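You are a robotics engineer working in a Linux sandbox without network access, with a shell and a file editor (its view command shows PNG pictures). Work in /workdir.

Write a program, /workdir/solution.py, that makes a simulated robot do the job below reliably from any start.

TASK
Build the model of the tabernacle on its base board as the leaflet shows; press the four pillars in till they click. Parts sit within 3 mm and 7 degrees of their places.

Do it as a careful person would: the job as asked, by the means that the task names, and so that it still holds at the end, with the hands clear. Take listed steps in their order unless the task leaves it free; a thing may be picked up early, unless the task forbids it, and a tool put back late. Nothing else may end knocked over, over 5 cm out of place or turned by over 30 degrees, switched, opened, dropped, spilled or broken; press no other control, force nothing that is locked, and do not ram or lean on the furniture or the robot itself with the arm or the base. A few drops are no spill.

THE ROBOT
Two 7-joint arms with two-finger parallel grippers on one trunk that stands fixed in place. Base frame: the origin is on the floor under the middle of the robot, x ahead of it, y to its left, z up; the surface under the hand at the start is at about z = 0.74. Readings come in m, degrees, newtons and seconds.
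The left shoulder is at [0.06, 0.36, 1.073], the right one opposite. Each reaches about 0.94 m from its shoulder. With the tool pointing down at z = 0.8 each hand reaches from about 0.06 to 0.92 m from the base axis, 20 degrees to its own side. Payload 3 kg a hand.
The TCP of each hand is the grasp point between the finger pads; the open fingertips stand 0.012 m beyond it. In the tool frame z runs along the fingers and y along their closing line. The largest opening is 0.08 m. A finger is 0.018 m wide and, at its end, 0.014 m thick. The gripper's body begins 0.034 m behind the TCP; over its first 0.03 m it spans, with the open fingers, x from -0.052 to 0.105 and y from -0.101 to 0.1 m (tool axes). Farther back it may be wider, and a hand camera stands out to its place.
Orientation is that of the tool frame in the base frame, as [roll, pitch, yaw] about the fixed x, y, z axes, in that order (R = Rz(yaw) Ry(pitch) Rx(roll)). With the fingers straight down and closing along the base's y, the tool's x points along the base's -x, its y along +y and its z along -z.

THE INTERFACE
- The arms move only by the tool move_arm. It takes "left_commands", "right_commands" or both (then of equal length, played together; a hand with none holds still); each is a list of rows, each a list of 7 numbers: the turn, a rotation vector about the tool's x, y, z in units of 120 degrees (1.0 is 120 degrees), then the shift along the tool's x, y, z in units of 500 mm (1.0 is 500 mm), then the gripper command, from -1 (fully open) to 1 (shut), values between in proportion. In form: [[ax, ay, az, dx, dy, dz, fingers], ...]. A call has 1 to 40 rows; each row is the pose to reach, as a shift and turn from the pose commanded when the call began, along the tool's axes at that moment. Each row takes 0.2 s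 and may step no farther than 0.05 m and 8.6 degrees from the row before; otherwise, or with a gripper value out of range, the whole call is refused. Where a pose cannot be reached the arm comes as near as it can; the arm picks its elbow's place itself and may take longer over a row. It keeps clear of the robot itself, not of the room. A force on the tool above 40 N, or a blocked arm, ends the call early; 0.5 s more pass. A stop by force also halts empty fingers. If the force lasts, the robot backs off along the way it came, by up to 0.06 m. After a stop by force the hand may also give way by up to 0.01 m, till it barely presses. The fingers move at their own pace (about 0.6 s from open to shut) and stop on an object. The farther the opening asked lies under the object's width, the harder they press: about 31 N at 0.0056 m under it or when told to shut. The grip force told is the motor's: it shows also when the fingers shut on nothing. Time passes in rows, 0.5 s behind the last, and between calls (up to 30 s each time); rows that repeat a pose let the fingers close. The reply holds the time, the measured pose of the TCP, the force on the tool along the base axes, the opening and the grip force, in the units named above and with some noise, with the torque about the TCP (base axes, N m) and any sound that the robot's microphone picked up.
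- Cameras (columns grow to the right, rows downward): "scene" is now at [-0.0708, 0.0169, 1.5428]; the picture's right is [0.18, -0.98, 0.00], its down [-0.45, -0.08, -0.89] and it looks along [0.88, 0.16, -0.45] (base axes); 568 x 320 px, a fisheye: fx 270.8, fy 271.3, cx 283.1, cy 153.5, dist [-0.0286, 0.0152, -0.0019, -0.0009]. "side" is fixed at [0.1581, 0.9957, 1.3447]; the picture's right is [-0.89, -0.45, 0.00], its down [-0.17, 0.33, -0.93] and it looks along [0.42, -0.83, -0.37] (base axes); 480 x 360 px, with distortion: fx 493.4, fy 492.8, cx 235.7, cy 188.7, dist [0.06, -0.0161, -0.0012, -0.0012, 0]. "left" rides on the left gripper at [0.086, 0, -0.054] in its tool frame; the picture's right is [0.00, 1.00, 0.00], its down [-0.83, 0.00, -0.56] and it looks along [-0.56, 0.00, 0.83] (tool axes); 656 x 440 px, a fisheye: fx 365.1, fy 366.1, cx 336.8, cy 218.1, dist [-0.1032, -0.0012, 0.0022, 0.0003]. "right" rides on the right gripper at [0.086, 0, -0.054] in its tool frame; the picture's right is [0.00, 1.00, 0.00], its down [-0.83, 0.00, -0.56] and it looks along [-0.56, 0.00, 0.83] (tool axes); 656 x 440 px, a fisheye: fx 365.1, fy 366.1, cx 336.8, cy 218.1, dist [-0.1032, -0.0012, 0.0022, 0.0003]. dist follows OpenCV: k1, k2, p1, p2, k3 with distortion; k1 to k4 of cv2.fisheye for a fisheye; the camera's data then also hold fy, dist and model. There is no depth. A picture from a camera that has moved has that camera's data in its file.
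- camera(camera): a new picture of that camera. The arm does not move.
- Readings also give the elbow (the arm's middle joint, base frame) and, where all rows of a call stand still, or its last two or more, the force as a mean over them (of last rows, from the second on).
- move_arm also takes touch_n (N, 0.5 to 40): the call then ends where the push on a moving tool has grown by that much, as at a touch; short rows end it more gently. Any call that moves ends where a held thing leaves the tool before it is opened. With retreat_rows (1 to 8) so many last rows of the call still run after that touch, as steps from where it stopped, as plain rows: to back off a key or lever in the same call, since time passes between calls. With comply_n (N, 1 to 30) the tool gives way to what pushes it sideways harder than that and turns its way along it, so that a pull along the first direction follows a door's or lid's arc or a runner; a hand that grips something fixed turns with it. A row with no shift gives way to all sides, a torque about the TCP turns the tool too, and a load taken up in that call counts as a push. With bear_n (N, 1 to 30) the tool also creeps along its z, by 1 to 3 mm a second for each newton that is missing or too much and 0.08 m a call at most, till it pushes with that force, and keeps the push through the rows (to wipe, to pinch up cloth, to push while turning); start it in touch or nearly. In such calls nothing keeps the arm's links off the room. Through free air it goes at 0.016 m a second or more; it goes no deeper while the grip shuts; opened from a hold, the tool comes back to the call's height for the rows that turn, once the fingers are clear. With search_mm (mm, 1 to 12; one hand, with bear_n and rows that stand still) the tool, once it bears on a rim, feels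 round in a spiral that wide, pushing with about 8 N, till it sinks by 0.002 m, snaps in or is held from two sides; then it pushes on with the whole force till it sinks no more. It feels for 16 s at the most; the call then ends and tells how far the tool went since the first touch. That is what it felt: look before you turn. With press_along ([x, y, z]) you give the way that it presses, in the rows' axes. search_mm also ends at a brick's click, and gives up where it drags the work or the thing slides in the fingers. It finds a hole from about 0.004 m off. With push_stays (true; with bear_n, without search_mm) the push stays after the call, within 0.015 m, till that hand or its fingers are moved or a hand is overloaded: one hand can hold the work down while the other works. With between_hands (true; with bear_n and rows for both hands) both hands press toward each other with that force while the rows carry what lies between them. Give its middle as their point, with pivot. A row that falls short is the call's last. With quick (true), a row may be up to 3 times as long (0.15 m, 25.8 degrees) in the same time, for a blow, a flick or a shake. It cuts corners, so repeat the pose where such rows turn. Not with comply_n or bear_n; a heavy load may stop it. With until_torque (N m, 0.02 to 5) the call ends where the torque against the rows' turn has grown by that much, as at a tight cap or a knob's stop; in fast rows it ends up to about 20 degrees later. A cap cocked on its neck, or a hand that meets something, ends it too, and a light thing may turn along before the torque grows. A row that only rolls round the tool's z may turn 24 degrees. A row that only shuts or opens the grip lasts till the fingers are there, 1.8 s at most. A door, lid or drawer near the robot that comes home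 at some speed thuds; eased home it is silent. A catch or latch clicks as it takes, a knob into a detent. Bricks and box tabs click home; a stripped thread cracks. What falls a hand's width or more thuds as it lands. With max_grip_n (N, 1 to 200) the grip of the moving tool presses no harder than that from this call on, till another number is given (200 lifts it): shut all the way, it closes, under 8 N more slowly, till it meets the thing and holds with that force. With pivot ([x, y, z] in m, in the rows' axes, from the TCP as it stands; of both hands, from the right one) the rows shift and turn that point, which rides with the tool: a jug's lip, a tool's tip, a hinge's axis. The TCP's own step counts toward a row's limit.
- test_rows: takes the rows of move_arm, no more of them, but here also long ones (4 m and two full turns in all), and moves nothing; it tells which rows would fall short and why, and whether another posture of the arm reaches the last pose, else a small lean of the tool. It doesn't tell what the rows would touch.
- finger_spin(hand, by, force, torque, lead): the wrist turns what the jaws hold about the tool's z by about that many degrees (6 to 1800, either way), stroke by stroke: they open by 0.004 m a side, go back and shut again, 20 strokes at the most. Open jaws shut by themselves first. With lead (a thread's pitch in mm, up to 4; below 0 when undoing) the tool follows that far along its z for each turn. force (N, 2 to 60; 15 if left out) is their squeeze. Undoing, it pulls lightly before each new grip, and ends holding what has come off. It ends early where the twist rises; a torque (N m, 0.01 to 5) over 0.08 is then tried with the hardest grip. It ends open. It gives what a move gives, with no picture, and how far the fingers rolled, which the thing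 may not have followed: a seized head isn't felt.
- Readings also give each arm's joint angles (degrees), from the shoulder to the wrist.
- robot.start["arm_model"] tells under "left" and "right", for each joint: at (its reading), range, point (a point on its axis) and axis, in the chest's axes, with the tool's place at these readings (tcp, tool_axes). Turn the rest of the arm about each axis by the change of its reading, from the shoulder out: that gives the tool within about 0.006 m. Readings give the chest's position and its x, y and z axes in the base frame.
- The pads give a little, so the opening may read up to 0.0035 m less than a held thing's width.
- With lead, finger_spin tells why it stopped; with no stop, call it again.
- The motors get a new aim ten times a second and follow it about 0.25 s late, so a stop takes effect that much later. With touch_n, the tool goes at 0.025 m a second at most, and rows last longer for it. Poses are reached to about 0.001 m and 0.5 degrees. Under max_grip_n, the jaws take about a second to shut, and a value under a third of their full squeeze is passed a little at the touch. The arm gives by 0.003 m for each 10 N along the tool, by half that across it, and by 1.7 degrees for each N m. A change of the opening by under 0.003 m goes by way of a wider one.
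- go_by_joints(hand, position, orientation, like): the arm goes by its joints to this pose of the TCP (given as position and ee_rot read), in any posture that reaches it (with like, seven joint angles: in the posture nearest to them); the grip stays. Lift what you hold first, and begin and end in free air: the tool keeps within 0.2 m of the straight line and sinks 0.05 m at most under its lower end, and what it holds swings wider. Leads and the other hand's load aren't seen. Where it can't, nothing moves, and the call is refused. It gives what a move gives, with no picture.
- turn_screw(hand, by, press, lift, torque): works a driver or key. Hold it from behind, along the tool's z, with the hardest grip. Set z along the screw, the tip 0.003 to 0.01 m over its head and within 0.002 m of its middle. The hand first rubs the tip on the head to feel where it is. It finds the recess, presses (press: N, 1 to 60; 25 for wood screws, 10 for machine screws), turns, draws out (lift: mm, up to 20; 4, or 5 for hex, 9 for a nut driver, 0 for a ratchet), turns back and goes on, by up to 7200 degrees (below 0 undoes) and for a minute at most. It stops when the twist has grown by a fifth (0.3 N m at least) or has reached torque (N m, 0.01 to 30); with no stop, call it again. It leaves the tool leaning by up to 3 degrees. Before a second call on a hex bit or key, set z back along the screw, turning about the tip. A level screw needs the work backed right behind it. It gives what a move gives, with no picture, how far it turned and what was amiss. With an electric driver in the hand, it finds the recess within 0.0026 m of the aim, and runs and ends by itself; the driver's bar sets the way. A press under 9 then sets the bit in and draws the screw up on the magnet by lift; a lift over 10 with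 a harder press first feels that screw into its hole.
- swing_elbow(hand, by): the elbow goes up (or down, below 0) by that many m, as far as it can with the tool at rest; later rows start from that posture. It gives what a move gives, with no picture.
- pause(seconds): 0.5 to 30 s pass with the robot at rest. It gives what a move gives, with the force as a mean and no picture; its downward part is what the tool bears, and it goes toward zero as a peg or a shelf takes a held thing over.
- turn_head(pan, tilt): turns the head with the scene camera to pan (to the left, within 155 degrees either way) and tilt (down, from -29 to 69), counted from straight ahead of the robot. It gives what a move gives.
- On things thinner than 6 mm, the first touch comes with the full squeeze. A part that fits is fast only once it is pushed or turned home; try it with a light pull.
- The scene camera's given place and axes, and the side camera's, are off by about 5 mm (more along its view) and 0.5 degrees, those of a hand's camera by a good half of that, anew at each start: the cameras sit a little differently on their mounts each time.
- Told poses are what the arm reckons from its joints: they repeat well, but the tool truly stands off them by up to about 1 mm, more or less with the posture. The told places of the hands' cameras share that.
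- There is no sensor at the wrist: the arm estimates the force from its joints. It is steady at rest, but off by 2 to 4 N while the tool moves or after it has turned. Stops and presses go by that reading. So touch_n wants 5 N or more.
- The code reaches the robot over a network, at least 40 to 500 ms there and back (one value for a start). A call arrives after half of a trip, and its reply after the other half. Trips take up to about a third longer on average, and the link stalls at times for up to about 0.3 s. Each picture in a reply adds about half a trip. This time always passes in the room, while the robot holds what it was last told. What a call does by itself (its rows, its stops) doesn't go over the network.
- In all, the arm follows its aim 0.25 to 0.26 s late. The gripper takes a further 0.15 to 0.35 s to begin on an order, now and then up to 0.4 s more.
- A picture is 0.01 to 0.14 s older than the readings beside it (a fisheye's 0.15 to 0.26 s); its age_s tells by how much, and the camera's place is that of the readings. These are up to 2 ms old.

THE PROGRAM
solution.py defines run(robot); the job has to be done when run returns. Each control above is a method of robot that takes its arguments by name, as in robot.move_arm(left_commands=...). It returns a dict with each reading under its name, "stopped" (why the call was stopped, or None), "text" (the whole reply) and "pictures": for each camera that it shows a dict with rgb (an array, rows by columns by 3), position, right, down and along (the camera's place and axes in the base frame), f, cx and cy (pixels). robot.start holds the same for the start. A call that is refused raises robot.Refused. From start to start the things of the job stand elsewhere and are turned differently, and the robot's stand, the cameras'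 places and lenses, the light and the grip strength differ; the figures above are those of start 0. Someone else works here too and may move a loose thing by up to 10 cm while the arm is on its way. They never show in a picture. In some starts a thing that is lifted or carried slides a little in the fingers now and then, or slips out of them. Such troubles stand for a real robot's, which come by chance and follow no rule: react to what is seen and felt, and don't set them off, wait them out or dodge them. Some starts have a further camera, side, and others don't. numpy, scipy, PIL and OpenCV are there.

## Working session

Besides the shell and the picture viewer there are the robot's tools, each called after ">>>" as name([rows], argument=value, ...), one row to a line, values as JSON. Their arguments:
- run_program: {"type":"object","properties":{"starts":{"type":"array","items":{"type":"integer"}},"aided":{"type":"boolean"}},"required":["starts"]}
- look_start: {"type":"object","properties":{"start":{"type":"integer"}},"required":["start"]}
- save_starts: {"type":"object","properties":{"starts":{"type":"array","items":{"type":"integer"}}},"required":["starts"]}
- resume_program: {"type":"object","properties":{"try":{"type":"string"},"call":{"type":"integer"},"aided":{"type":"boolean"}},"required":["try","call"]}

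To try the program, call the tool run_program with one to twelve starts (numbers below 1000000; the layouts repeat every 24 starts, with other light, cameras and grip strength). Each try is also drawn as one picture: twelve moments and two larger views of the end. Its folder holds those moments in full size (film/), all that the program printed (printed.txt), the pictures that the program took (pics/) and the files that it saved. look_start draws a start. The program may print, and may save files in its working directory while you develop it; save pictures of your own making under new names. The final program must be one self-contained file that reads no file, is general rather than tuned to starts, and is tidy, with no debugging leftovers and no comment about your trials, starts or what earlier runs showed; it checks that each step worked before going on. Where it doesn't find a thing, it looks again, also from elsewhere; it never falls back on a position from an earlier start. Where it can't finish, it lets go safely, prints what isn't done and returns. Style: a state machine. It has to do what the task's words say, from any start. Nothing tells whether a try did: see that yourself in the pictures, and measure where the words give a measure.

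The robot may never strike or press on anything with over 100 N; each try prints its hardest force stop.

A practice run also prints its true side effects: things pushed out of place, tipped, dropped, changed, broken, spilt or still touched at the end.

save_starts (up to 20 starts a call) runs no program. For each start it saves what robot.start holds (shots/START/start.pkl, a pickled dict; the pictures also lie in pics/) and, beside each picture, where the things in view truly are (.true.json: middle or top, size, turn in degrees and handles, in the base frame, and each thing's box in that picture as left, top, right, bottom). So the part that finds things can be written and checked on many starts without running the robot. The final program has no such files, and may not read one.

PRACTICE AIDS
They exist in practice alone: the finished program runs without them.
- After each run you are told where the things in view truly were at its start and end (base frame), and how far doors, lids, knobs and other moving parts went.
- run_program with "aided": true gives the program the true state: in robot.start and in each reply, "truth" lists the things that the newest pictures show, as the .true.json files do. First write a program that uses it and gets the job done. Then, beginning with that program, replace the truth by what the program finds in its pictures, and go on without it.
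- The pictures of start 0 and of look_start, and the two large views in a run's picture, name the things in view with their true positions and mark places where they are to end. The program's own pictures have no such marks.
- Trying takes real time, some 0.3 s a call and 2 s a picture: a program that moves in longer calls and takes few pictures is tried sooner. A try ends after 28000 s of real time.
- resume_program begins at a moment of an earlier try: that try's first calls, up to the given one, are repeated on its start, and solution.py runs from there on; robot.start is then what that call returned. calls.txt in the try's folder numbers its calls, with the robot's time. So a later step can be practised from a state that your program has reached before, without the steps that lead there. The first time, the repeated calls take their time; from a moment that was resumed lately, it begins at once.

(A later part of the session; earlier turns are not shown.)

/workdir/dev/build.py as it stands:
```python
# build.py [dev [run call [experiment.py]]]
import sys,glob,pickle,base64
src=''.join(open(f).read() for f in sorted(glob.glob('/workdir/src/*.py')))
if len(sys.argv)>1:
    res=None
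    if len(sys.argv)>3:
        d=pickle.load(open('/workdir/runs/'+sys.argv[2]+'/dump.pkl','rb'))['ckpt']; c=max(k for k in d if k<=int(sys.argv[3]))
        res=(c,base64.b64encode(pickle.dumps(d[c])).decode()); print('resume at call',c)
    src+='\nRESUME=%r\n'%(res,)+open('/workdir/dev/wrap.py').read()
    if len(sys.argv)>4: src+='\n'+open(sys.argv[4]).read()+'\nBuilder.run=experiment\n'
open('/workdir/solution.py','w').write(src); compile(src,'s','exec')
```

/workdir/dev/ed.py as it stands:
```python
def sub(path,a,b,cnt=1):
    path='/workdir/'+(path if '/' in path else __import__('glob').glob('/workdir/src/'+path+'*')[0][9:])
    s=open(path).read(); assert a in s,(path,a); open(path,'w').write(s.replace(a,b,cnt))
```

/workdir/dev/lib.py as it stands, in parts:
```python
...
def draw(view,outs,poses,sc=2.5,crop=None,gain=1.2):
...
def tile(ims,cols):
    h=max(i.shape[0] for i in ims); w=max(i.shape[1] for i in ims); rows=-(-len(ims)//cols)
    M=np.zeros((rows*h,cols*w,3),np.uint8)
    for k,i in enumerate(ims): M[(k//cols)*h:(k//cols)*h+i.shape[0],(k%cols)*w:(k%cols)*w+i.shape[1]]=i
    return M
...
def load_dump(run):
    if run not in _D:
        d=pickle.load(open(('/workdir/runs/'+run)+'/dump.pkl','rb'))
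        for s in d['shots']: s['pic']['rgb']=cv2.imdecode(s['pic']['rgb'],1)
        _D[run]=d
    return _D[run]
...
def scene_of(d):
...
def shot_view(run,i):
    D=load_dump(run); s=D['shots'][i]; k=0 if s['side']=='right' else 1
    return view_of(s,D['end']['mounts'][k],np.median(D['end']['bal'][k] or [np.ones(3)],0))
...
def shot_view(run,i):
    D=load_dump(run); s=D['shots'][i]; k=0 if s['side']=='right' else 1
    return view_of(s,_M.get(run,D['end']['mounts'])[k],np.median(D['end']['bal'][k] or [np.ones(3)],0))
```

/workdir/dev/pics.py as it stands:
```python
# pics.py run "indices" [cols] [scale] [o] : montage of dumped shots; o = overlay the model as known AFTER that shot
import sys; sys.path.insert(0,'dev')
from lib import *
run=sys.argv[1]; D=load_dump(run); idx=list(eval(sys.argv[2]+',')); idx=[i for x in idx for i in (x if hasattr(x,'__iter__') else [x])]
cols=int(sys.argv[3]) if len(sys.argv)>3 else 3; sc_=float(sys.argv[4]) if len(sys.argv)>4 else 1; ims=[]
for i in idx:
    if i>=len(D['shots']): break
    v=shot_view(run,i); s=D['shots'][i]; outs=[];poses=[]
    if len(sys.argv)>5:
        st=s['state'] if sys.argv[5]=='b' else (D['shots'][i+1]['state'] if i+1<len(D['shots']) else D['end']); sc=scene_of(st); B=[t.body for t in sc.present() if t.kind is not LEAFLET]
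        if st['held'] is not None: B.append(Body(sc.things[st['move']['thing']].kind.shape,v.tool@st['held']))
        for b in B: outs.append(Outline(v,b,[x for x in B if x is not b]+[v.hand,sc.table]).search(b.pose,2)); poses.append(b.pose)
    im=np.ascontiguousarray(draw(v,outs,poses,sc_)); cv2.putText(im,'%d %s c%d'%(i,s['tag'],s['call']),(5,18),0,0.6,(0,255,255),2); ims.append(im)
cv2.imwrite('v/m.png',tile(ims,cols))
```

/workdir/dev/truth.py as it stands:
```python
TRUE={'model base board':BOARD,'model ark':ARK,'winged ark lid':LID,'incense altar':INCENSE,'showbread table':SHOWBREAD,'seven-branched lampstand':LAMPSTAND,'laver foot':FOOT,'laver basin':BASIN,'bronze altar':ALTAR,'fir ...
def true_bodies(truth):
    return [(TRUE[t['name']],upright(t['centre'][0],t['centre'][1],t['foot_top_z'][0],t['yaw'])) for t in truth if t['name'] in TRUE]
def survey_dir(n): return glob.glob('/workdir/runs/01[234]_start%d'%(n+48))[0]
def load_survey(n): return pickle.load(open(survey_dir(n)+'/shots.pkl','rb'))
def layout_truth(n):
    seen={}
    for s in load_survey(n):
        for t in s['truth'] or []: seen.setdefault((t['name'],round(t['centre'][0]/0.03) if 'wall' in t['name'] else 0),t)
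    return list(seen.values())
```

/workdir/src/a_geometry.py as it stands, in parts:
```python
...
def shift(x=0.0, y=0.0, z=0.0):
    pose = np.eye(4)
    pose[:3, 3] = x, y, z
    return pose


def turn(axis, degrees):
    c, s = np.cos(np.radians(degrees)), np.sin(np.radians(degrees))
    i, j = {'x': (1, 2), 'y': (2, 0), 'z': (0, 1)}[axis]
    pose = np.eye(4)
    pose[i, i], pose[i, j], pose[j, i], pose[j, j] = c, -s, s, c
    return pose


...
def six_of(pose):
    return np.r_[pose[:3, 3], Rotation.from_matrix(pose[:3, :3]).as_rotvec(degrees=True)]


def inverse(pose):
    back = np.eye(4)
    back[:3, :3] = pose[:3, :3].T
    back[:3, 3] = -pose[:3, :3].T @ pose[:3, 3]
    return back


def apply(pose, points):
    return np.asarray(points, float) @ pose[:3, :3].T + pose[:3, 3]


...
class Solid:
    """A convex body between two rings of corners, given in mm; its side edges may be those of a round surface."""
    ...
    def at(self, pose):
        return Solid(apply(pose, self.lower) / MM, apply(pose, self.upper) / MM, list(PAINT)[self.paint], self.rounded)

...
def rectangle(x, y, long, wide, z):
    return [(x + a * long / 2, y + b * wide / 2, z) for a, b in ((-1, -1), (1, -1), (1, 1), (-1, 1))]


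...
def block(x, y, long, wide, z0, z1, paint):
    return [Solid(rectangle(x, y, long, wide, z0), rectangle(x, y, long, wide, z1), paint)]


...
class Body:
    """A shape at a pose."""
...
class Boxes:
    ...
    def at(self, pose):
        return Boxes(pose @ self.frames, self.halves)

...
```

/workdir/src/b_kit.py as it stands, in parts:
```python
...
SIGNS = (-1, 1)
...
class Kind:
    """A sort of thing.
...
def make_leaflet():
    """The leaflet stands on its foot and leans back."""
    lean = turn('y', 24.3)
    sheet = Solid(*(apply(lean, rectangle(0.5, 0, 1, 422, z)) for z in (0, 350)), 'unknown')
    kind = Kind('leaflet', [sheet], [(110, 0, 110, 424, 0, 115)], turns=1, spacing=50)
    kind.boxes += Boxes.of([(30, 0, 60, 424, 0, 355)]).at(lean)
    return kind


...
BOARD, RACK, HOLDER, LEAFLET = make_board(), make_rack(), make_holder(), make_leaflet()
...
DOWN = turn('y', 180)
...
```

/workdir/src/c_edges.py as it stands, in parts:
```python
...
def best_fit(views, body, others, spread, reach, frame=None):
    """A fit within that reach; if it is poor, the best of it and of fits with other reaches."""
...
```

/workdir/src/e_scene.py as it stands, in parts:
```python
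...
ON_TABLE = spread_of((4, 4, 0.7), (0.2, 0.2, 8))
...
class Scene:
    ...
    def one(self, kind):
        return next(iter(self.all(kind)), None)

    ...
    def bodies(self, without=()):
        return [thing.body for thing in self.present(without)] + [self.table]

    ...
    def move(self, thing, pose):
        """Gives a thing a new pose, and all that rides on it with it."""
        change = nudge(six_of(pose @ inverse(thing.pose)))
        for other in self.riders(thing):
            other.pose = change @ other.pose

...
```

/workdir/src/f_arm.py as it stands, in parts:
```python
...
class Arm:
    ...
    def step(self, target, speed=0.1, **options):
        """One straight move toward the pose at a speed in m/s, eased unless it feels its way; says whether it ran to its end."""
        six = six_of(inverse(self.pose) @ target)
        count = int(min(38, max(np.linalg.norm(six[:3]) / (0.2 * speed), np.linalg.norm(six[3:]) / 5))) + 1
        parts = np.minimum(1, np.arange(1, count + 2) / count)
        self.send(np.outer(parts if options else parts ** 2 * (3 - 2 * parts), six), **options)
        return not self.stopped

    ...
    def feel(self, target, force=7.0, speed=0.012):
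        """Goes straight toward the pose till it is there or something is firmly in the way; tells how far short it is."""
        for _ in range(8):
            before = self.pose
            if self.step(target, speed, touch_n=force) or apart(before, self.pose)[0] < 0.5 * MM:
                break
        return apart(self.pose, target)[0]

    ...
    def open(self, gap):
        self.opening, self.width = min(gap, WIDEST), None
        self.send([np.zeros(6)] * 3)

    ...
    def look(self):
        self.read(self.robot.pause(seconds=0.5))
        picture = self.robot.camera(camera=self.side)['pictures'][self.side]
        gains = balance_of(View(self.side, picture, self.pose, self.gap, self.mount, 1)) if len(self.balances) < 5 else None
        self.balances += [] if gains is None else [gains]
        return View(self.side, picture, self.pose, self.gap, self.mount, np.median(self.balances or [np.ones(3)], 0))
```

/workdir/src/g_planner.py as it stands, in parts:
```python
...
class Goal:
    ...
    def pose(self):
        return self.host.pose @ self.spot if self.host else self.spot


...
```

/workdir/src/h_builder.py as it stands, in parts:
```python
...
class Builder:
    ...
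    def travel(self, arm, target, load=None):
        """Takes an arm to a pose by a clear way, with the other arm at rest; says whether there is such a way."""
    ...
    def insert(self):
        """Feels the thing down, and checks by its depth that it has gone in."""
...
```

```bash
cd /workdir; cat > dev/x12.py <<'EOF'
def experiment(b):
    b._state='x'; sc=b.scene; arm=b.right; L=sc.one(LEAFLET).pose
    on=lambda y,h,beyond: L@turn('y',24.3)@shift(beyond,y,h)@turn('y',-90)@DOWN@turn('z',180)
    T=on(-0.211-0.025,0.07,-0.07)
    if T[2,0]<0:
        on=lambda y,h,beyond: L@turn('y',24.3)@shift(beyond,y,h)@turn('y',-90)@DOWN
    T=on(-0.211-0.025,0.07,-0.07); print(T)
    print(b.travel(arm,T)); arm.open(0.0); arm.look()
    arm.feel(on(-0.211-0.025,0.07,0.003),speed=0.025); arm.look()
    for f in (6,10,14):
        r=arm.feel(on(-0.211+0.01,0.07,0.003),f); print(f,r,apply(inverse(L),arm.pose[:3,3])*1e3,arm.force); 
    arm.look()
    arm.move(on(-0.211-0.025,0.07,0.003)); arm.move(on(-0.211-0.025,0.07,-0.07)); arm.look()
    arm.move(on(-0.211-0.05,0.12,-0.07))
    r=arm.feel(shift(y=-0.07)@arm.pose,7,0.02); print('wall',arm.pose[:3,3]*1e3,arm.force,sc.low); arm.look()
    arm.move(shift(y=0.02)@arm.pose)
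EOF
python3 dev/build.py dev 024_start84 86 dev/x12.py
```

```text
resume at call 86
```

>>> resume_program(try="024_start84", call=86)

```text
start 84: the program ran to its end; ended at 212 s after 40 calls; force stops 0; side effects: none; picture: runs/026_start84/film.png
truly, at the start (base frame, m): model base board middle [0.744, -0.128, 0.755], turned -85.0 degrees; model ark middle [0.568, 0.087, 0.752], turned -70.0 degrees; winged ark lid middle [0.766, -0.421, 0.753], turned 134.0 degrees; incense altar middle [0.559, -0.097, 0.757], turned 55.0 degrees; showbread table middle [0.545, -0.029, 0.756], turned 8.0 degrees; seven-branched lampstand middle [0.835, -0.405, 0.764], turned 169.0 degrees; laver foot middle [0.584, 0.222, 0.753], turned 20.0 degrees; laver basin middle [0.815, -0.473, 0.749], turned 166.0 degrees; bronze altar middle [0.587, -0.203, 0.757], turned 141.0 degrees; fire grate middle [0.619, -0.401, 0.754], turned 71.0 degrees; end wall panel middle [0.719, 0.142, 0.783], turned -84.0 degrees; short wall panel middle [0.649, 0.135, 0.783], turned -84.0 degrees; short wall panel middle [0.754, 0.146, 0.783], turned -84.0 degrees; long wall panel middle [0.684, 0.139, 0.783], turned -84.0 degrees; long wall panel middle [0.789, 0.15, 0.783], turned -84.0 degrees; purple veil panel middle [0.823, 0.153, 0.78], turned -84.0 degrees
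truly, at the end (base frame, m): model base board middle [0.744, -0.128, 0.755], turned -85.0 degrees; model ark middle [0.568, 0.087, 0.752], turned -70.0 degrees; winged ark lid middle [0.766, -0.421, 0.753], turned 134.0 degrees; incense altar middle [0.559, -0.097, 0.757], turned 55.0 degrees; showbread table middle [0.545, -0.029, 0.756], turned 8.0 degrees; seven-branched lampstand middle [0.835, -0.405, 0.764], turned 169.0 degrees; laver foot middle [0.584, 0.222, 0.753], turned 20.0 degrees; laver basin middle [0.815, -0.473, 0.749], turned 166.0 degrees; bronze altar middle [0.587, -0.203, 0.757], turned 141.0 degrees; fire grate middle [0.619, -0.401, 0.754], turned 71.0 degrees; end wall panel middle [0.719, 0.142, 0.783], turned -84.0 degrees; short wall panel middle [0.649, 0.135, 0.783], turned -84.0 degrees; short wall panel middle [0.754, 0.146, 0.783], turned -84.0 degrees; long wall panel middle [0.684, 0.139, 0.783], turned -84.0 degrees; long wall panel middle [0.789, 0.15, 0.783], turned -84.0 degrees; purple veil panel middle [0.823, 0.153, 0.78], turned -84.0 degrees
[[ 0.4 -0.   0.9  0.8]
 [-0.  -1.  -0.  -0.4]
 [ 0.9  0.  -0.4  0.8]
 [ 0.   0.   0.   1. ]]
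False
6 0.02585112421556765 [  22.  -184.9   80.4] [ 0.7  0.  -1.2]
10 0.02421538166554116 [  29.4 -182.5   78. ] [-0.1  0.9 -1.3]
14 0.0419159177883673 [  29.1 -164.8   83.5] [ 3.1 -0.3  0.6]
Traceback (most recent call last):
  File "solution.py", line 2339, in run
    try: b.run()
         ~~~~~^^
  File "solution.py", line 2358, in experiment
    arm.move(on(-0.211-0.025,0.07,0.003)); arm.move(on(-0.211-0.025,0.07,-0.07)); arm.look()
    ~~~~~~~~^^^^^^^^^^^^^^^^^^^^^^^^^^^^^
  File "solution.py", line 1343, in move
    raise Blocked(self.stopped)
<run_path>.Blocked: stopped in row 2 (right hand): the arm was blocked; the commanded pose is now the measured one

calls 126 sim 212 s real 35 s open seats 20
```

View /workdir/runs/026_start84/film.png

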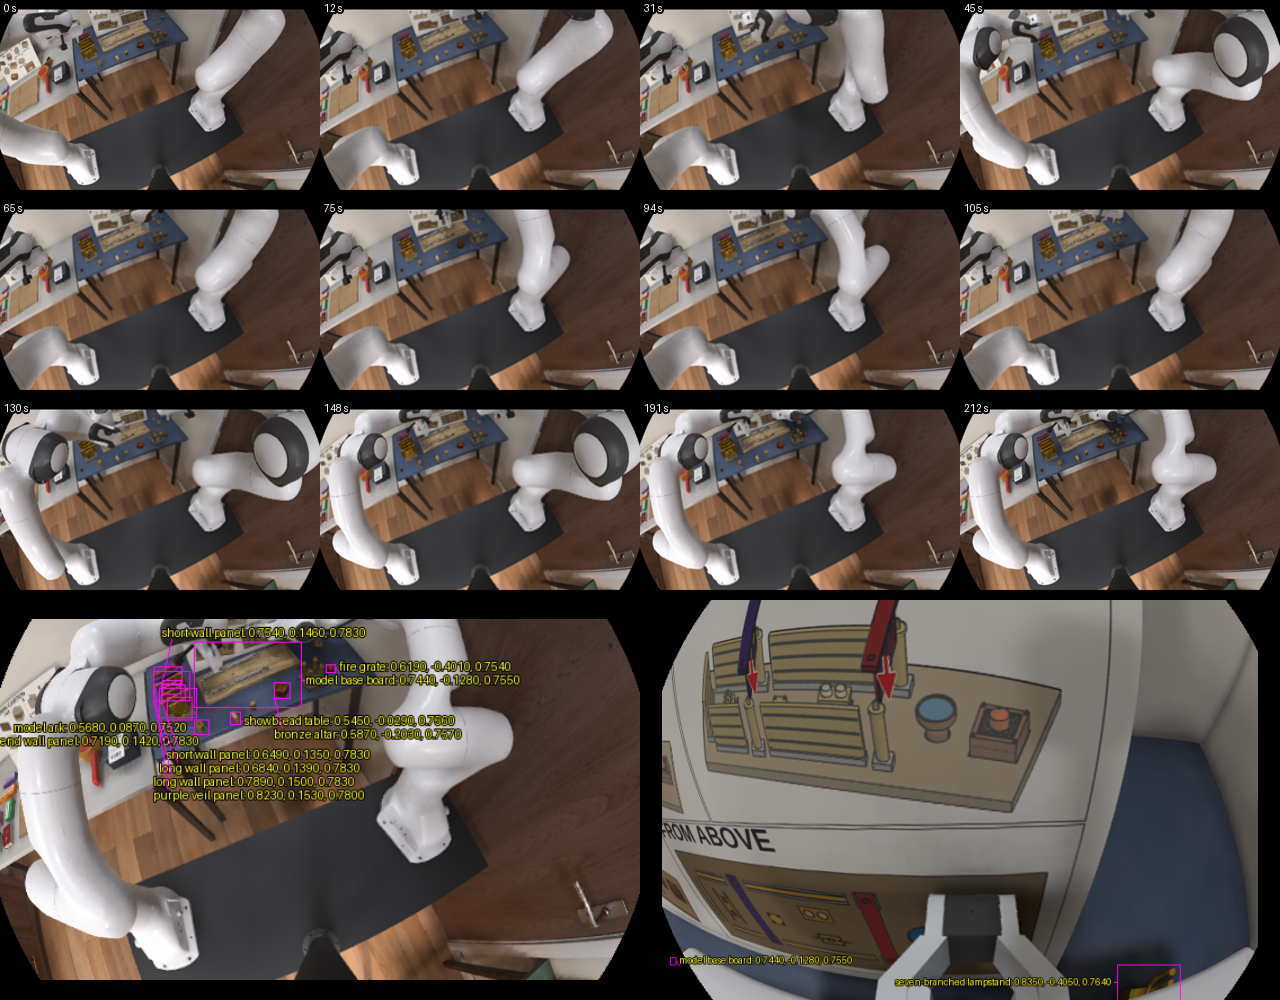

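```bash
cd /workdir; cut -c1-200 runs/026_start84/log.txt | head -40
```

```text
   pic 0 call 89
   call 90 move_arm stopped: stopped in row 38 (right hand): the arm was blocked; the commanded pose is now the measure
   call 91 move_arm stopped: stopped in row 3 (right hand): the arm was blocked; the commanded pose is now the measured
   call 92 move_arm stopped: stopped in row 3 (right hand): the arm was blocked (forearm on something outside); the com
   call 93 move_arm stopped: stopped in row 2 (right hand): the arm was blocked; the commanded pose is now the measured
   call 94 move_arm stopped: stopped in row 3 (right hand): the arm was blocked; the commanded pose is now the measured
   call 95 move_arm stopped: stopped in row 2 (right hand): the arm was blocked (forearm on something outside); the com
   call 96 move_arm stopped: stopped in row 2 (right hand): the arm was blocked (forearm on something outside); the com
   call 97 move_arm stopped: stopped in row 3 (right hand): the arm was blocked; the commanded pose is now the measured
   pic 1 call 99
   call 100 move_arm stopped: stopped in row 2 (right hand): the arm was blocked (forearm on something outside); the com
   call 101 move_arm stopped: stopped in row 2 (right hand): the arm was blocked; the commanded pose is now the measured
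   call 102 move_arm stopped: stopped in row 2 (right hand): the arm was blocked (forearm on something outside); the com
   call 103 move_arm stopped: stopped in row 2 (right hand): the arm was blocked (forearm on something outside); the com
   call 104 move_arm stopped: stopped in row 2 (right hand): the arm was blocked; the commanded pose is now the measured
   call 105 move_arm stopped: stopped in row 2 (right hand): the arm was blocked (forearm on something outside); the com
   call 106 move_arm stopped: stopped in row 2 (right hand): the arm was blocked (forearm on something outside); the com
   call 107 move_arm stopped: stopped in row 2 (right hand): the arm was blocked (forearm on something outside); the com
   call 108 move_arm stopped: stopped in row 3 (right hand): the arm was blocked (hand on something outside); the comman
   call 109 move_arm stopped: stopped in row 2 (right hand): the arm was blocked; the commanded pose is now the measured
   call 110 move_arm stopped: stopped in row 4 (right hand): the arm was blocked (forearm on something outside); the com
   call 111 move_arm stopped: stopped in row 4 (right hand): the arm was blocked (forearm on something outside); the com
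   call 112 move_arm stopped: stopped in row 3 (right hand): the arm was blocked (forearm on something outside); the com
   call 113 move_arm stopped: stopped in row 1 (right hand): the arm was blocked (forearm on something outside); the com
   call 114 move_arm stopped: stopped in row 3 (right hand): the arm was blocked (forearm on something outside); the com
   call 115 move_arm stopped: stopped in row 2 (right hand): the arm was blocked (forearm on something outside); the com
   call 116 move_arm stopped: stopped in row 2 (right hand): the arm was blocked; the commanded pose is now the measured
   call 117 move_arm stopped: stopped in row 2 (right hand): the arm was blocked (forearm on something outside); the com
   call 118 move_arm stopped: stopped in row 2 (right hand): the arm was blocked (forearm on something outside); the com
   call 119 move_arm stopped: stopped in row 1 (right hand): the arm was blocked (forearm on something outside); the com
   call 120 move_arm stopped: stopped in row 2 (right hand): the arm was blocked (forearm on something outside); the com
   call 121 move_arm stopped: stopped in row 1 (right hand): the arm was blocked (forearm on something outside); the com
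   call 122 move_arm stopped: stopped in row 2 (right hand): the arm was blocked; the commanded pose is now the measured
   call 123 move_arm stopped: stopped in row 2 (right hand): the arm was blocked (forearm on something outside); the com
   pic 2 call 125
   call 126 move_arm stopped: stopped in row 2 (right hand): the arm was blocked; the commanded pose is now the measured
Traceback (most recent call last):
  File "solution.py", line 2339, in run
    try: b.run()
         ~~~~~^^
```

```bash
cd /workdir; grep -h "blocked" runs/02[34]_*/log.txt | cut -c1-150 | head; cat > dev/x12.py <<'EOF'
def experiment(b):
    b._state='x'; sc=b.scene; arm=b.right; L=sc.one(LEAFLET).pose
    for sl in (45,40,35,50):
      for yaw in (0,-10,-20):
        on=lambda y,h,back: shift(*apply(L@turn('y',24.3),(0,y,h)))@turn('z',yaw)@turn('y',-sl)@DOWN@turn('z',180)@shift(z=-back)
        T=on(-0.211-0.025,0.05,0.05)
        if b.travel(arm,T): break
      else: continue
      break
    else: print('no way'); return
    print(sl,yaw)
    arm.open(0.0); arm.look()
    arm.feel(on(-0.211-0.025,0.05,0.0),speed=0.025); arm.look()
    for f in (6,10,14):
        r=arm.step(on(-0.211+0.005,0.05,0.0),0.012,touch_n=f); print(f,r,apply(inverse(L),arm.pose[:3,3])*1e3,arm.force,arm.stopped); 
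    arm.look()
    arm.move(on(-0.211-0.025,0.05,0.0)); arm.move(on(-0.211-0.025,0.05,0.07)); arm.look()
    r=arm.step(shift(y=-0.09)@arm.pose,0.02,touch_n=7); print('wall',arm.pose*1e3,arm.force,sc.low,arm.stopped); arm.look()
    arm.move(shift(y=0.02)@arm.pose)
EOF
python3 dev/build.py dev 024_start84 86 dev/x12.py
```

```text
resume at call 86
```

>>> resume_program(try="024_start84", call=86)

```text
start 84: the program ran to its end; ended at 187 s after 26 calls; force stops 0; side effects: none; picture: runs/027_start84/film.png
truly, at the start (base frame, m): model base board middle [0.744, -0.128, 0.755], turned -85.0 degrees; model ark middle [0.568, 0.087, 0.752], turned -70.0 degrees; winged ark lid middle [0.766, -0.421, 0.753], turned 134.0 degrees; incense altar middle [0.559, -0.097, 0.757], turned 55.0 degrees; showbread table middle [0.545, -0.029, 0.756], turned 8.0 degrees; seven-branched lampstand middle [0.835, -0.405, 0.764], turned 169.0 degrees; laver foot middle [0.584, 0.222, 0.753], turned 20.0 degrees; laver basin middle [0.815, -0.473, 0.749], turned 166.0 degrees; bronze altar middle [0.587, -0.203, 0.757], turned 141.0 degrees; fire grate middle [0.619, -0.401, 0.754], turned 71.0 degrees; end wall panel middle [0.719, 0.142, 0.783], turned -84.0 degrees; short wall panel middle [0.649, 0.135, 0.783], turned -84.0 degrees; short wall panel middle [0.754, 0.146, 0.783], turned -84.0 degrees; long wall panel middle [0.684, 0.139, 0.783], turned -84.0 degrees; long wall panel middle [0.789, 0.15, 0.783], turned -84.0 degrees; purple veil panel middle [0.823, 0.153, 0.78], turned -84.0 degrees
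truly, at the end (base frame, m): model base board middle [0.744, -0.128, 0.755], turned -85.0 degrees; model ark middle [0.568, 0.087, 0.752], turned -70.0 degrees; winged ark lid middle [0.766, -0.421, 0.753], turned 134.0 degrees; incense altar middle [0.559, -0.097, 0.757], turned 55.0 degrees; showbread table middle [0.545, -0.029, 0.756], turned 8.0 degrees; seven-branched lampstand middle [0.835, -0.405, 0.764], turned 169.0 degrees; laver foot middle [0.584, 0.222, 0.753], turned 20.0 degrees; laver basin middle [0.815, -0.473, 0.749], turned 166.0 degrees; bronze altar middle [0.587, -0.203, 0.757], turned 141.0 degrees; fire grate middle [0.619, -0.401, 0.754], turned 71.0 degrees; end wall panel middle [0.719, 0.142, 0.783], turned -84.0 degrees; short wall panel middle [0.649, 0.135, 0.783], turned -84.0 degrees; short wall panel middle [0.754, 0.146, 0.783], turned -84.0 degrees; long wall panel middle [0.684, 0.139, 0.783], turned -84.0 degrees; long wall panel middle [0.789, 0.15, 0.783], turned -84.0 degrees; purple veil panel middle [0.823, 0.153, 0.78], turned -84.0 degrees
45 0
6 False [  20.3 -218.5   45.6] [-0.6 -0.5  0.3] stopped in row 9 (right hand): the force on the tool changed by as much as was asked; the commanded pose now lies on the row's line, as far along as the tool got
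10 True [  20.9 -207.1   45.8] [ 1.5 -2.7 -0.3] None
14 True [  20.6 -205.    45.8] [-1.9 -1.9  1. ] None
wall [[  709.6     0.    704.6   822. ]
 [    0.  -1000.      0.   -446.7]
 [  704.6    -0.   -709.6   835.5]
 [    0.      0.      0.   1000. ]] [ 0.8  1.7 -1.8] [ 0.5 -0.5] stopped in row 18 (right hand): the force on the tool changed by as much as was asked; the commanded pose now lies on the row's line, as far along as the tool got
calls 112 sim 186 s real 22 s open seats 20
```

```bash
cd /workdir; python3 dev/pics.py 027_start84 "0,1,2,3" 2 1.0 
```

```text
(no output)
```

View /workdir/v/m.png

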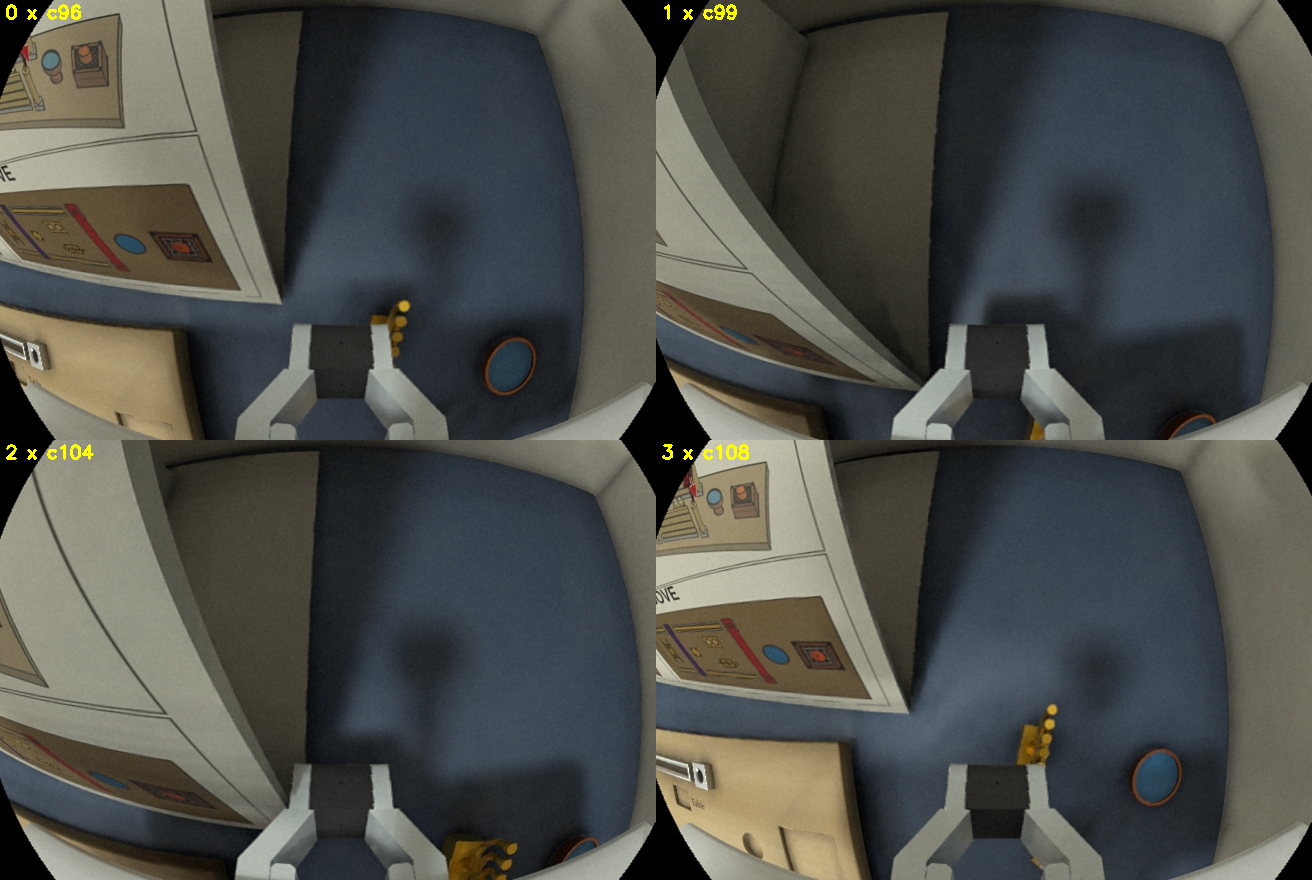

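```bash
cd /workdir; sed -n 1,215p src/c_edges.py; grep -n "COLOURS = " -A6 src/a_geometry.py; grep -n "^class \|^def \|    def " src/a_geometry.py | cut -c1-110 | tr '\n' ';' | sed 's/ \+/ /g'
```

```text
# ---------------------------------------------------------------- pictures and their edges

class View:
    """A picture of a hand camera, with the hand as it was at that time."""

    def __init__(self, side, picture, tool, gap, mount, balance):
        self.side, self.rgb = side, np.asarray(picture['rgb'], np.float32) * np.float32(balance)
        self.focal = np.array([picture['f'], picture['fy']])
        self.middle = np.array([picture['cx'], picture['cy']])
        self.angles = np.linspace(0, 1.35, 700)
        self.radii = self.angles * np.polyval(np.r_[picture['dist'][3::-1], 1], self.angles ** 2)
        self.told = shift(*apply(tool, CAMERA_AT))
        self.told[:3, :3] = Rotation.from_matrix(np.c_[picture['right'], picture['down'], picture['along']]).as_matrix()
        self.tool, self.hand = tool, Body(hand_shape(round(gap / MM, 1)), tool)
        self.pose = self.told @ mount
        self.light = cv2.blur(self.rgb.max(2), (7, 7))
        dark = (self.rgb.max(2) < 14).astype(np.uint8)
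        rows, columns = np.indices(dark.shape)
        dark &= np.hypot(columns - self.middle[0], rows - self.middle[1]) > 0.45 * dark.shape[1]
        lit = 1 - cv2.morphologyEx(dark, cv2.MORPH_OPEN, np.ones((5, 5), np.uint8))
        self.room = cv2.distanceTransform(np.pad(lit, 1), cv2.DIST_L2, 3)[1:-1, 1:-1]

    def project_own(self, points):
        aside = np.hypot(points[..., 0], points[..., 1]) + 1e-12
        radius = np.interp(np.arctan2(aside, points[..., 2]), self.angles, self.radii, right=9.0)
        return self.middle + self.focal * points[..., :2] * (radius / aside)[..., None]

    def project(self, points):
        return self.project_own(apply(inverse(self.pose), points))

    def rays(self, pixels):
        flat = (pixels - self.middle) / self.focal
        angle = np.interp(np.linalg.norm(flat, axis=-1), self.radii, self.angles)[..., None]
        return np.concatenate([unit(flat) * np.sin(angle), np.cos(angle)], -1) @ self.pose[:3, :3].T

    def margin(self, pixels):
        """How many pixels each place lies inside the lit picture."""
        return sample(self.room, pixels)

    @property
    def eye(self):
        return self.pose[:3, 3]


def sample(image, pixels):
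    """The image's values at pixel places of any array shape; zero outside of it."""
    flat = np.asarray(pixels, np.float32).reshape(-1, 2)
    padded = np.zeros((len(flat) // 512 * 512 + 512, 2), np.float32)
    padded[:len(flat)] = flat
    values = cv2.remap(image, padded.reshape(-1, 512, 2), None, cv2.INTER_LINEAR)
    return values.reshape(len(padded), -1)[:len(flat)].reshape(np.shape(pixels)[:-1] + image.shape[2:])


def tint(rgb):
    """Colour without brightness, on a scale where a colour cast is only an offset."""
    logs = np.log(np.asarray(rgb, np.float32) + 10)
    return logs - logs.mean(-1, keepdims=True)


TINTS = tint(list(COLOURS.values()))
LIGHTNESS = np.log(np.mean(list(COLOURS.values()), 1))


class Outline:
    """The edge points of a body that a view should show, and where the picture does show them."""

    def __init__(self, view, body, others):
        self.view, shape = view, body.shape
        sight = shape.points - apply(inverse(body.pose), view.eye)
        left, right = np.sum(sight * shape.left, 1) < 0, np.sum(sight * shape.right, 1) < 0
        index = np.flatnonzero(np.where(shape.facet, left != right, left | right))
        points = apply(body.pose, shape.points[index])
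        pixels = view.project(points)
        along = view.project(points + shape.tangents[index] @ body.pose[:3, :3].T * MM) - pixels
        keep = (view.margin(pixels) > 5) & (np.linalg.norm(along, axis=1) > 0.25)
        index, points, pixels, along = index[keep], points[keep], pixels[keep], along[keep]
        across = unit(along) @ np.array([[0.0, 1.0], [-1.0, 0.0]])
        probes = view.rays(pixels + np.array([-1.6, -0.3, 0.3, 1.6])[:, None, None] * across).reshape(-1, 3)
        depth, paint, normal, owner = (a.reshape((5, len(index)) + a.shape[1:]) for a in cast(
            view.eye, np.r_[probes, unit(points - view.eye)], [body] + others))
        seen = (depth[4] > np.linalg.norm(points - view.eye, axis=1) - 0.4 * MM) & (owner[1:3] == 0).any(0)
        seen &= (paint != PAINT['hidden']).all(0) & (paint[0] == paint[1]) & (paint[2] == paint[3])
        crease = (np.sum(normal[1] * normal[2], 1) < 0.6) & (np.sum(normal[0] * normal[3], 1) < 0.6)
        keep = seen & ((paint[1] != paint[2]) | crease)
        self.index, self.across, self.paints = index[keep], across[keep], paint[1:3, keep]
        self.points = shape.points[self.index]
        self.contrast = TINTS[self.paints[1]] - TINTS[self.paints[0]]
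        self.coloured = (np.linalg.norm(self.contrast, axis=1) > 0.2) & (self.paints > 0).all(0)
        self.worth = shape.share[self.index] * np.minimum(1, np.linalg.norm(along[keep], axis=1) / 2)
        self.worth *= np.where(self.paints[0] == self.paints[1], 0.25, 1.0)
        self.worth *= np.clip((sample(view.light, pixels[keep]) - 10) / 25, 0.1, 1)
        self.outer = (owner[1] != owner[2])[keep] & self.coloured
        self.scale = view.focal[0] / np.linalg.norm(points[keep] - view.eye, axis=1)
        outward = (owner[1] == 0)[keep].astype(float) - (owner[2] == 0)[keep]
        self.swelling = np.c_[outward, outward * self.scale]
        self.found, self.weight = pixels[keep], np.zeros(len(self.index))

    def search(self, pose, reach):
        """Looks across each edge, with the body at this pose, for the likeliest step in colour within reach pixels."""
        self.reach = reach = np.broadcast_to(reach, len(self.index))
        if not len(self.index):
            return self
        pixels = self.view.project(apply(pose, self.points))
        steps = np.arange(-np.ceil(reach.max()) - 3, np.ceil(reach.max()) + 3.1, 0.5)
        line = pixels[:, None] + steps[:, None] * self.across[:, None]
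        along = (self.across @ np.array([[0.0, 1.0], [-1.0, 0.0]]))[:, None]
        rgb = sum(sample(self.view.rgb, line + k * along) for k in (-1.2, 0, 1.2)) / 3
        before, after = (rgb[:, :-12] + rgb[:, 2:-10]) / 2, (rgb[:, 10:-2] + rgb[:, 12:]) / 2
        slope = (rgb[:, 7:-5] + rgb[:, 8:-4] - rgb[:, 4:-8] - rgb[:, 5:-7]) / 2
        steps, size = steps[6:-6], np.linalg.norm(self.contrast, axis=1)[:, None]
        match = np.einsum('nkc,nc->nk', tint(after) - tint(before), unit(self.contrast)) / (0.6 * size + 1e-6)
        lighter = (LIGHTNESS[self.paints[1]] - LIGHTNESS[self.paints[0]])[:, None] * (self.paints > 0).all(0)[:, None]
        plain = np.where((np.abs(lighter) > 0.2) & (lighter * slope.sum(2) < 0), 0.1, 1.0)
        gate = np.where(self.coloured[:, None], np.clip(match, 0, 1) ** 2, plain)
        steep = np.linalg.norm(slope, axis=2)
        strength = np.minimum(steep / (rgb.mean((1, 2))[:, None] + 25), 0.5) ** 0.5 * gate
        peak = (steep >= np.roll(steep, 1, 1)) & (steep >= np.roll(steep, -1, 1)) & (steep > 5)
        peak[:, [0, -1]] = False
        peak &= (np.abs(steps) < reach[:, None] + 0.5) & (self.view.margin(line[:, 6:-6]) > 4)
        score = peak * strength * np.exp(-0.5 * (steps / reach[:, None]) ** 2)
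        rows, best = np.arange(len(score)), np.clip(score.argmax(1), 1, len(steps) - 2)
        a, b, c = (steep[rows, best + k] for k in (-1, 0, 1))
        offset = steps[best] + 0.5 * np.clip((a - c) / (2 * (a - 2 * b + c) - 1e-6), -0.5, 0.5)
        self.found = pixels + offset[:, None] * self.across
        self.weight = self.worth * np.clip((strength[rows, best] * peak[rows, best] - 0.1) / 0.35, 0, 1)
        self.weight *= np.where(self.outer, 1.0, np.minimum(1.0, (4 / reach) ** 3))
        return self

    def misses(self, in_camera):
        """How many pixels each found edge lies from the model's, with the body at this pose in the camera's frame."""
        return np.sum((self.view.project_own(apply(in_camera, self.points)) - self.found) * self.across, 1)


def settle(misses, weights, x, spread, scale, rounds=3):
    """Robust least squares: minimises the weighted misses, with a prior of the given spread around zero."""
    x, spread = np.array(x, float), np.asarray(spread, float)
    steps = np.minimum(spread, 1.0) * 1e-3
    for _ in range(rounds):
        now = misses(x)
        slopes = np.array([(misses(x + step) - now) / step.sum() for step in np.diag(steps)]).T * spread
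        robust = weights / (1 + (now / scale) ** 2) ** 2
        normal = slopes.T @ (slopes * robust[:, None]) + np.eye(len(x))
        x -= spread * np.linalg.solve(normal, slopes.T @ (robust * now) + x / spread)
    return x, spread * np.sqrt(np.diag(np.linalg.inv(normal)))


def spread_of(millimetres, degrees):
    """How far a pose may be off along and about its three axes."""
    return np.r_[np.broadcast_to(millimetres, 3) * MM, np.broadcast_to(degrees, 3)]


def agreement(outlines, misses):
    """The share of the expected edges that are found where they should be."""
    hits = np.concatenate([outline.weight for outline in outlines]) * np.exp(-0.5 * (misses / 1.2) ** 2)
    return hits.sum() / (sum(outline.worth.sum() for outline in outlines) + 3)


class Fit:
    """The pose of a body refined by the edges that some views show within reach mm of its own.

    The spread is meant in the frame, else in the body's axes. The outline may swell or shrink a little, in pixels
    and in size, so that this isn't taken for a change in distance.
    """

    SWELL = (0.3, 0.12 * MM)

    def __init__(self, views, body, others, spread, reach, frame=None):
        frame = body.pose if frame is None else frame
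        within = inverse(frame) @ body.pose
        cameras = [inverse(view.pose) @ frame for view in views]

        def misses(x):
            return np.concatenate([outline.misses(camera @ nudge(x[:6]) @ within) + outline.swelling @ x[6:]
                                   for outline, camera in zip(outlines, cameras)])

        x, self.pose = np.zeros(8), body.pose
        for number, power in enumerate(np.linspace(1, 0, 5)):
            if number % 2 == 0:
                outlines = [Outline(view, Body(body.shape, self.pose), others + [view.hand]) for view in views]
            for outline in outlines:
                outline.search(self.pose, 2 * np.clip(reach * MM * outline.scale / 2, 2, 20) ** power)
            weights, reaches = (np.concatenate([getattr(o, name) for o in outlines]) for name in ('weight', 'reach'))
            x, self.doubt = settle(misses, 0.5 * weights, x, np.r_[spread, self.SWELL], reaches / 2.5)
            self.pose = frame @ nudge(x[:6]) @ within
        self.six, self.outlines, self.quality = x, outlines, agreement(outlines, misses(x))


def best_fit(views, body, others, spread, reach, frame=None):
    """A fit within that reach; if it is poor, the best of it and of fits with other reaches."""
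    best = Fit(views, body, others, spread, reach, frame)
    for factor in (0.5, 1.8):
        if best.quality < 0.62:
            other = Fit(views, body, others, spread, factor * reach, frame)
            best = other if other.quality > best.quality + 0.03 else best
    return best


def by_planks(view, wall, others, least, most):
    """The pose of a wall moved in its own plane till the joints of its planks and its lower end lie on lines in the picture.

    It may be lower by least to most mm. With the pose comes the share of the joints that are seen.
    """
    logs = np.log(cv2.GaussianBlur(view.rgb, (0, 0), 0.7) + 20)
    slopes = np.linalg.norm(np.dstack([cv2.Sobel(logs, -1, k, 1 - k) / 8 for k in (0, 1)]), axis=2)
    lines = cv2.GaussianBlur(slopes, (0, 0), 1.3)
    (half, _, top), eye = wall.shape.high / MM, apply(inverse(wall.pose), view.eye) / MM
    near = np.sign(eye[0])
    joints = np.linspace(0.8 - half, half, 200)[:, None] * (near, 0, 0) + top * UP
    plain = np.percentile(sample(lines, view.project(apply(wall.pose, joints * MM))), 40) + 0.002
    marks = [(near * max(x, 0.8 - half), 0, top) for x in np.linspace(-half, half, round(half / 6.25) + 1)]
    weights = [1.0] * len(marks)
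    corner = max([(near * (half - 0.2), 0, 10), (near * (half - 4.4), 0, 0)], key=lambda point: near * unit(point - eye)[0])
    sights = apply(wall.pose, (corner + np.outer((-3, 0, 3), (1, 0, 0))) * MM) - view.eye
83:COLOURS = {
84-    'unknown': (120, 120, 120), 'table': (85, 99, 114), 'wood': (176, 154, 110), 'recess': (132, 115, 83),
85-    'silver': (175, 174, 165), 'hole': (48, 45, 39), 'gold': (160, 124, 34), 'bronze': (135, 77, 37),
86-    'flame': (215, 92, 33), 'water': (70, 137, 182), 'bread': (196, 178, 132), 'grey': (112, 108, 97),
87-    'coal': (60, 46, 39), 'red': (165, 58, 58), 'purple': (98, 70, 130), 'paper': (195, 191, 177),
88-    'hidden': (120, 120, 120)}
89-PAINT = {name: index for index, name in enumerate(COLOURS)}
23:def shift(x=0.0, y=0.0, z=0.0):;29:def turn(axis, degrees):;37:def upright(x, y, z, yaw):;41:def nudge(six):;48:def six_of(pose):;52:def inverse(pose):;59:def apply(pose, points):;63:def unit(vectors):;67:def yaw_of(pose):;71:def lean_of(pose):;75:def apart(a, b):;92:class Solid:;95: def __init__(self, lower, upper, paint, rounded=False):;107: def at(self, pose):;110: def edges(self):;120:def rectangle(x, y, long, wide, z):;124:def circle(x, y, radius, z, count):;128:def block(x, y, long, wide, z0, z1, paint):;132:def lathe(x, y, profile, paint, count=24):;138:def rod(a, b, radius, paint):;145:def fence(x, y, outer, bottom, top, z0, z1, paint):;152:def hoop(inner, outer, z0, z1, paint, count=32):;157:def patch(x, y, long, wide, z, paint):;162:def spot(x, y, radius, z, paint):;166:class Shape:;169: def __init__(self, solids, spacing=1.5 * MM, least=1):;191: def is_flat(solid):;195:class Body:;198: def __init__(self, shape, pose):;202: def centre(self):;206:def cast(eye, rays, bodies):;234:class Boxes:;237: def __init__(self, frames,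 halves):;241: def of(rows):;247: def __add__(self, other):;250: def at(self, pose):;253: def columns(self):;263: def clearance(self, poses, other, enough=0.03):;281: def distance(self, points):;
```

```bash
cd /workdir; export OMP_NUM_THREADS=1 OPENBLAS_NUM_THREADS=1; sed -n 92,108p src/a_geometry.py; sed -n 157,193p src/a_geometry.py; cat > dev/e11.py <<'EOF'
import sys; sys.path.insert(0,'dev')
from ed import *
sub('b','''    """The leaflet stands on its foot and leans back."""
    lean = turn('y', 24.3)
    sheet = Solid(*(apply(lean, rectangle(0.5, 0, 1, 422, z)) for z in (0, 350)), 'unknown')
    kind = Kind('leaflet', [sheet], [(110, 0, 110, 424, 0, 115)], turns=1, spacing=50)
''','''    """The leaflet leans back from its foot. Its grips put the fingers beside an edge, to push it."""
    lean = turn('y', 24.3)
    sheet = block(2.5, 0, 5, 422, 2, 350, 'paper') + block(0, 0, 0.2, 402, 12, 340, 'unknown')
    solids = [solid.at(lean) for solid in sheet] + block(90, 0, 172, 422, 0, 2, 'paper')
    grips = [((80, 241 * side, 175), 90, 0) for side in SIGNS]
    kind = Kind('leaflet', solids, [(110, 0, 110, 424, 0, 115)], grips, turns=1, spacing=4)
''')
EOF
python3 dev/e11.py; cat > dev/t33.py <<'EOF'
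import sys; sys.path.insert(0,'dev')
from lib import *
run='027_start84'; D=load_dump(run); ims=[]
for i in (0,1,3,4):
    sc=scene_of(D['shots'][i]['state']); v=shot_view(run,i); L=sc.one(LEAFLET)
    P=L.pose if i<2 else shift(y=0.02)@L.pose
    f=best_fit([v],Body(LEAFLET.shape,P),sc.bodies([L]),ON_TABLE,6); print(i,f.quality,six_of(inverse(L.pose)@f.pose)*[1e3,1e3,1e3,1,1,1])
    ims.append(draw(v,f.outlines,[f.pose],1.1))
cv2.imwrite('v/m.png',tile(ims,2))
EOF
python3 dev/t33.py
```

```text
class Solid:
    """A convex body between two rings of corners, given in mm; its side edges may be those of a round surface."""

    def __init__(self, lower, upper, paint, rounded=False):
        lower, upper = np.asarray(lower, float) * MM, np.asarray(upper, float) * MM
        self.lower, self.upper, self.paint, self.rounded = lower, upper, PAINT[paint], rounded
        self.corners = np.r_[lower, upper]
        self.centre = self.corners.mean(0)
        self.radius = np.linalg.norm(self.corners - self.centre, axis=1).max()
        sides = np.cross(np.roll(upper, -1, 0) - lower, upper - np.roll(lower, -1, 0))
        caps = [np.cross(ring - ring.mean(0), np.roll(ring, -1, 0) - ring.mean(0)).sum(0) for ring in (lower, upper)]
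        normals, anchors = unit(np.r_[sides, caps]), np.r_[lower, lower[:1], upper[:1]]
        self.normals = normals * np.sign(np.sum(normals * (anchors - self.centre), 1))[:, None]
        self.offsets = np.sum(self.normals * anchors, 1)

    def at(self, pose):
        return Solid(apply(pose, self.lower) / MM, apply(pose, self.upper) / MM, list(PAINT)[self.paint], self.rounded)
def patch(x, y, long, wide, z, paint):
    """The mouth of a pocket, drawn on the face that it is cut into."""
    return block(x, y, long, wide, z - 0.02, z + 0.02, paint)


def spot(x, y, radius, z, paint):
    return lathe(x, y, [(radius, z - 0.02), (radius, z + 0.02)], paint)


class Shape:
    """A rigid body made of solids, with at least so many sample points along each of their edges."""

    def __init__(self, solids, spacing=1.5 * MM, least=1):
        self.solids = solids
        self.centres = np.array([solid.centre for solid in solids])
        self.radii = np.array([solid.radius for solid in solids])
        self.corners = np.concatenate([solid.corners for solid in solids])
        self.low, self.high = self.corners.min(0), self.corners.max(0)
        self.centre = (self.low + self.high) / 2
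        self.radius = np.linalg.norm(self.corners - self.centre, axis=1).max()
        rows = []
        for solid in solids:
            for number, (a, b, left, right, facet) in enumerate(solid.edges()):
                length = np.linalg.norm(b - a)
                if length < 0.3 * MM or (number % 3 == 0 and self.is_flat(solid)):
                    continue
                count = max(1 if solid.rounded else least, round(length / spacing))
                for part in (np.arange(count) + 0.5) / count:
                    rows.append(np.r_[a + part * (b - a), (b - a) / length, left, right, facet, min(1.0, length / spacing)])
        rows = np.array(rows)
        self.points, self.tangents, self.left, self.right = (rows[:, k:k + 3] for k in (0, 3, 6, 9))
        self.facet, self.share = rows[:, 12] > 0, rows[:, 13]

    @staticmethod
    def is_flat(solid):
        return np.linalg.norm(solid.upper[0] - solid.lower[0]) < 0.1 * MM

0 0.8158414083235568 [-1.906  2.572 -0.021  0.045  0.034  0.059]
1 0.5366651436548883 [-2.264  2.494  0.032 -0.012 -0.001  0.084]
3 0.8141657222951361 [ 0.808 20.319 -0.023 -0.012  0.011 -0.572]
4 0.7528580871402354 [ 1.42  21.032  0.059 -0.084 -0.077 -0.689]
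```

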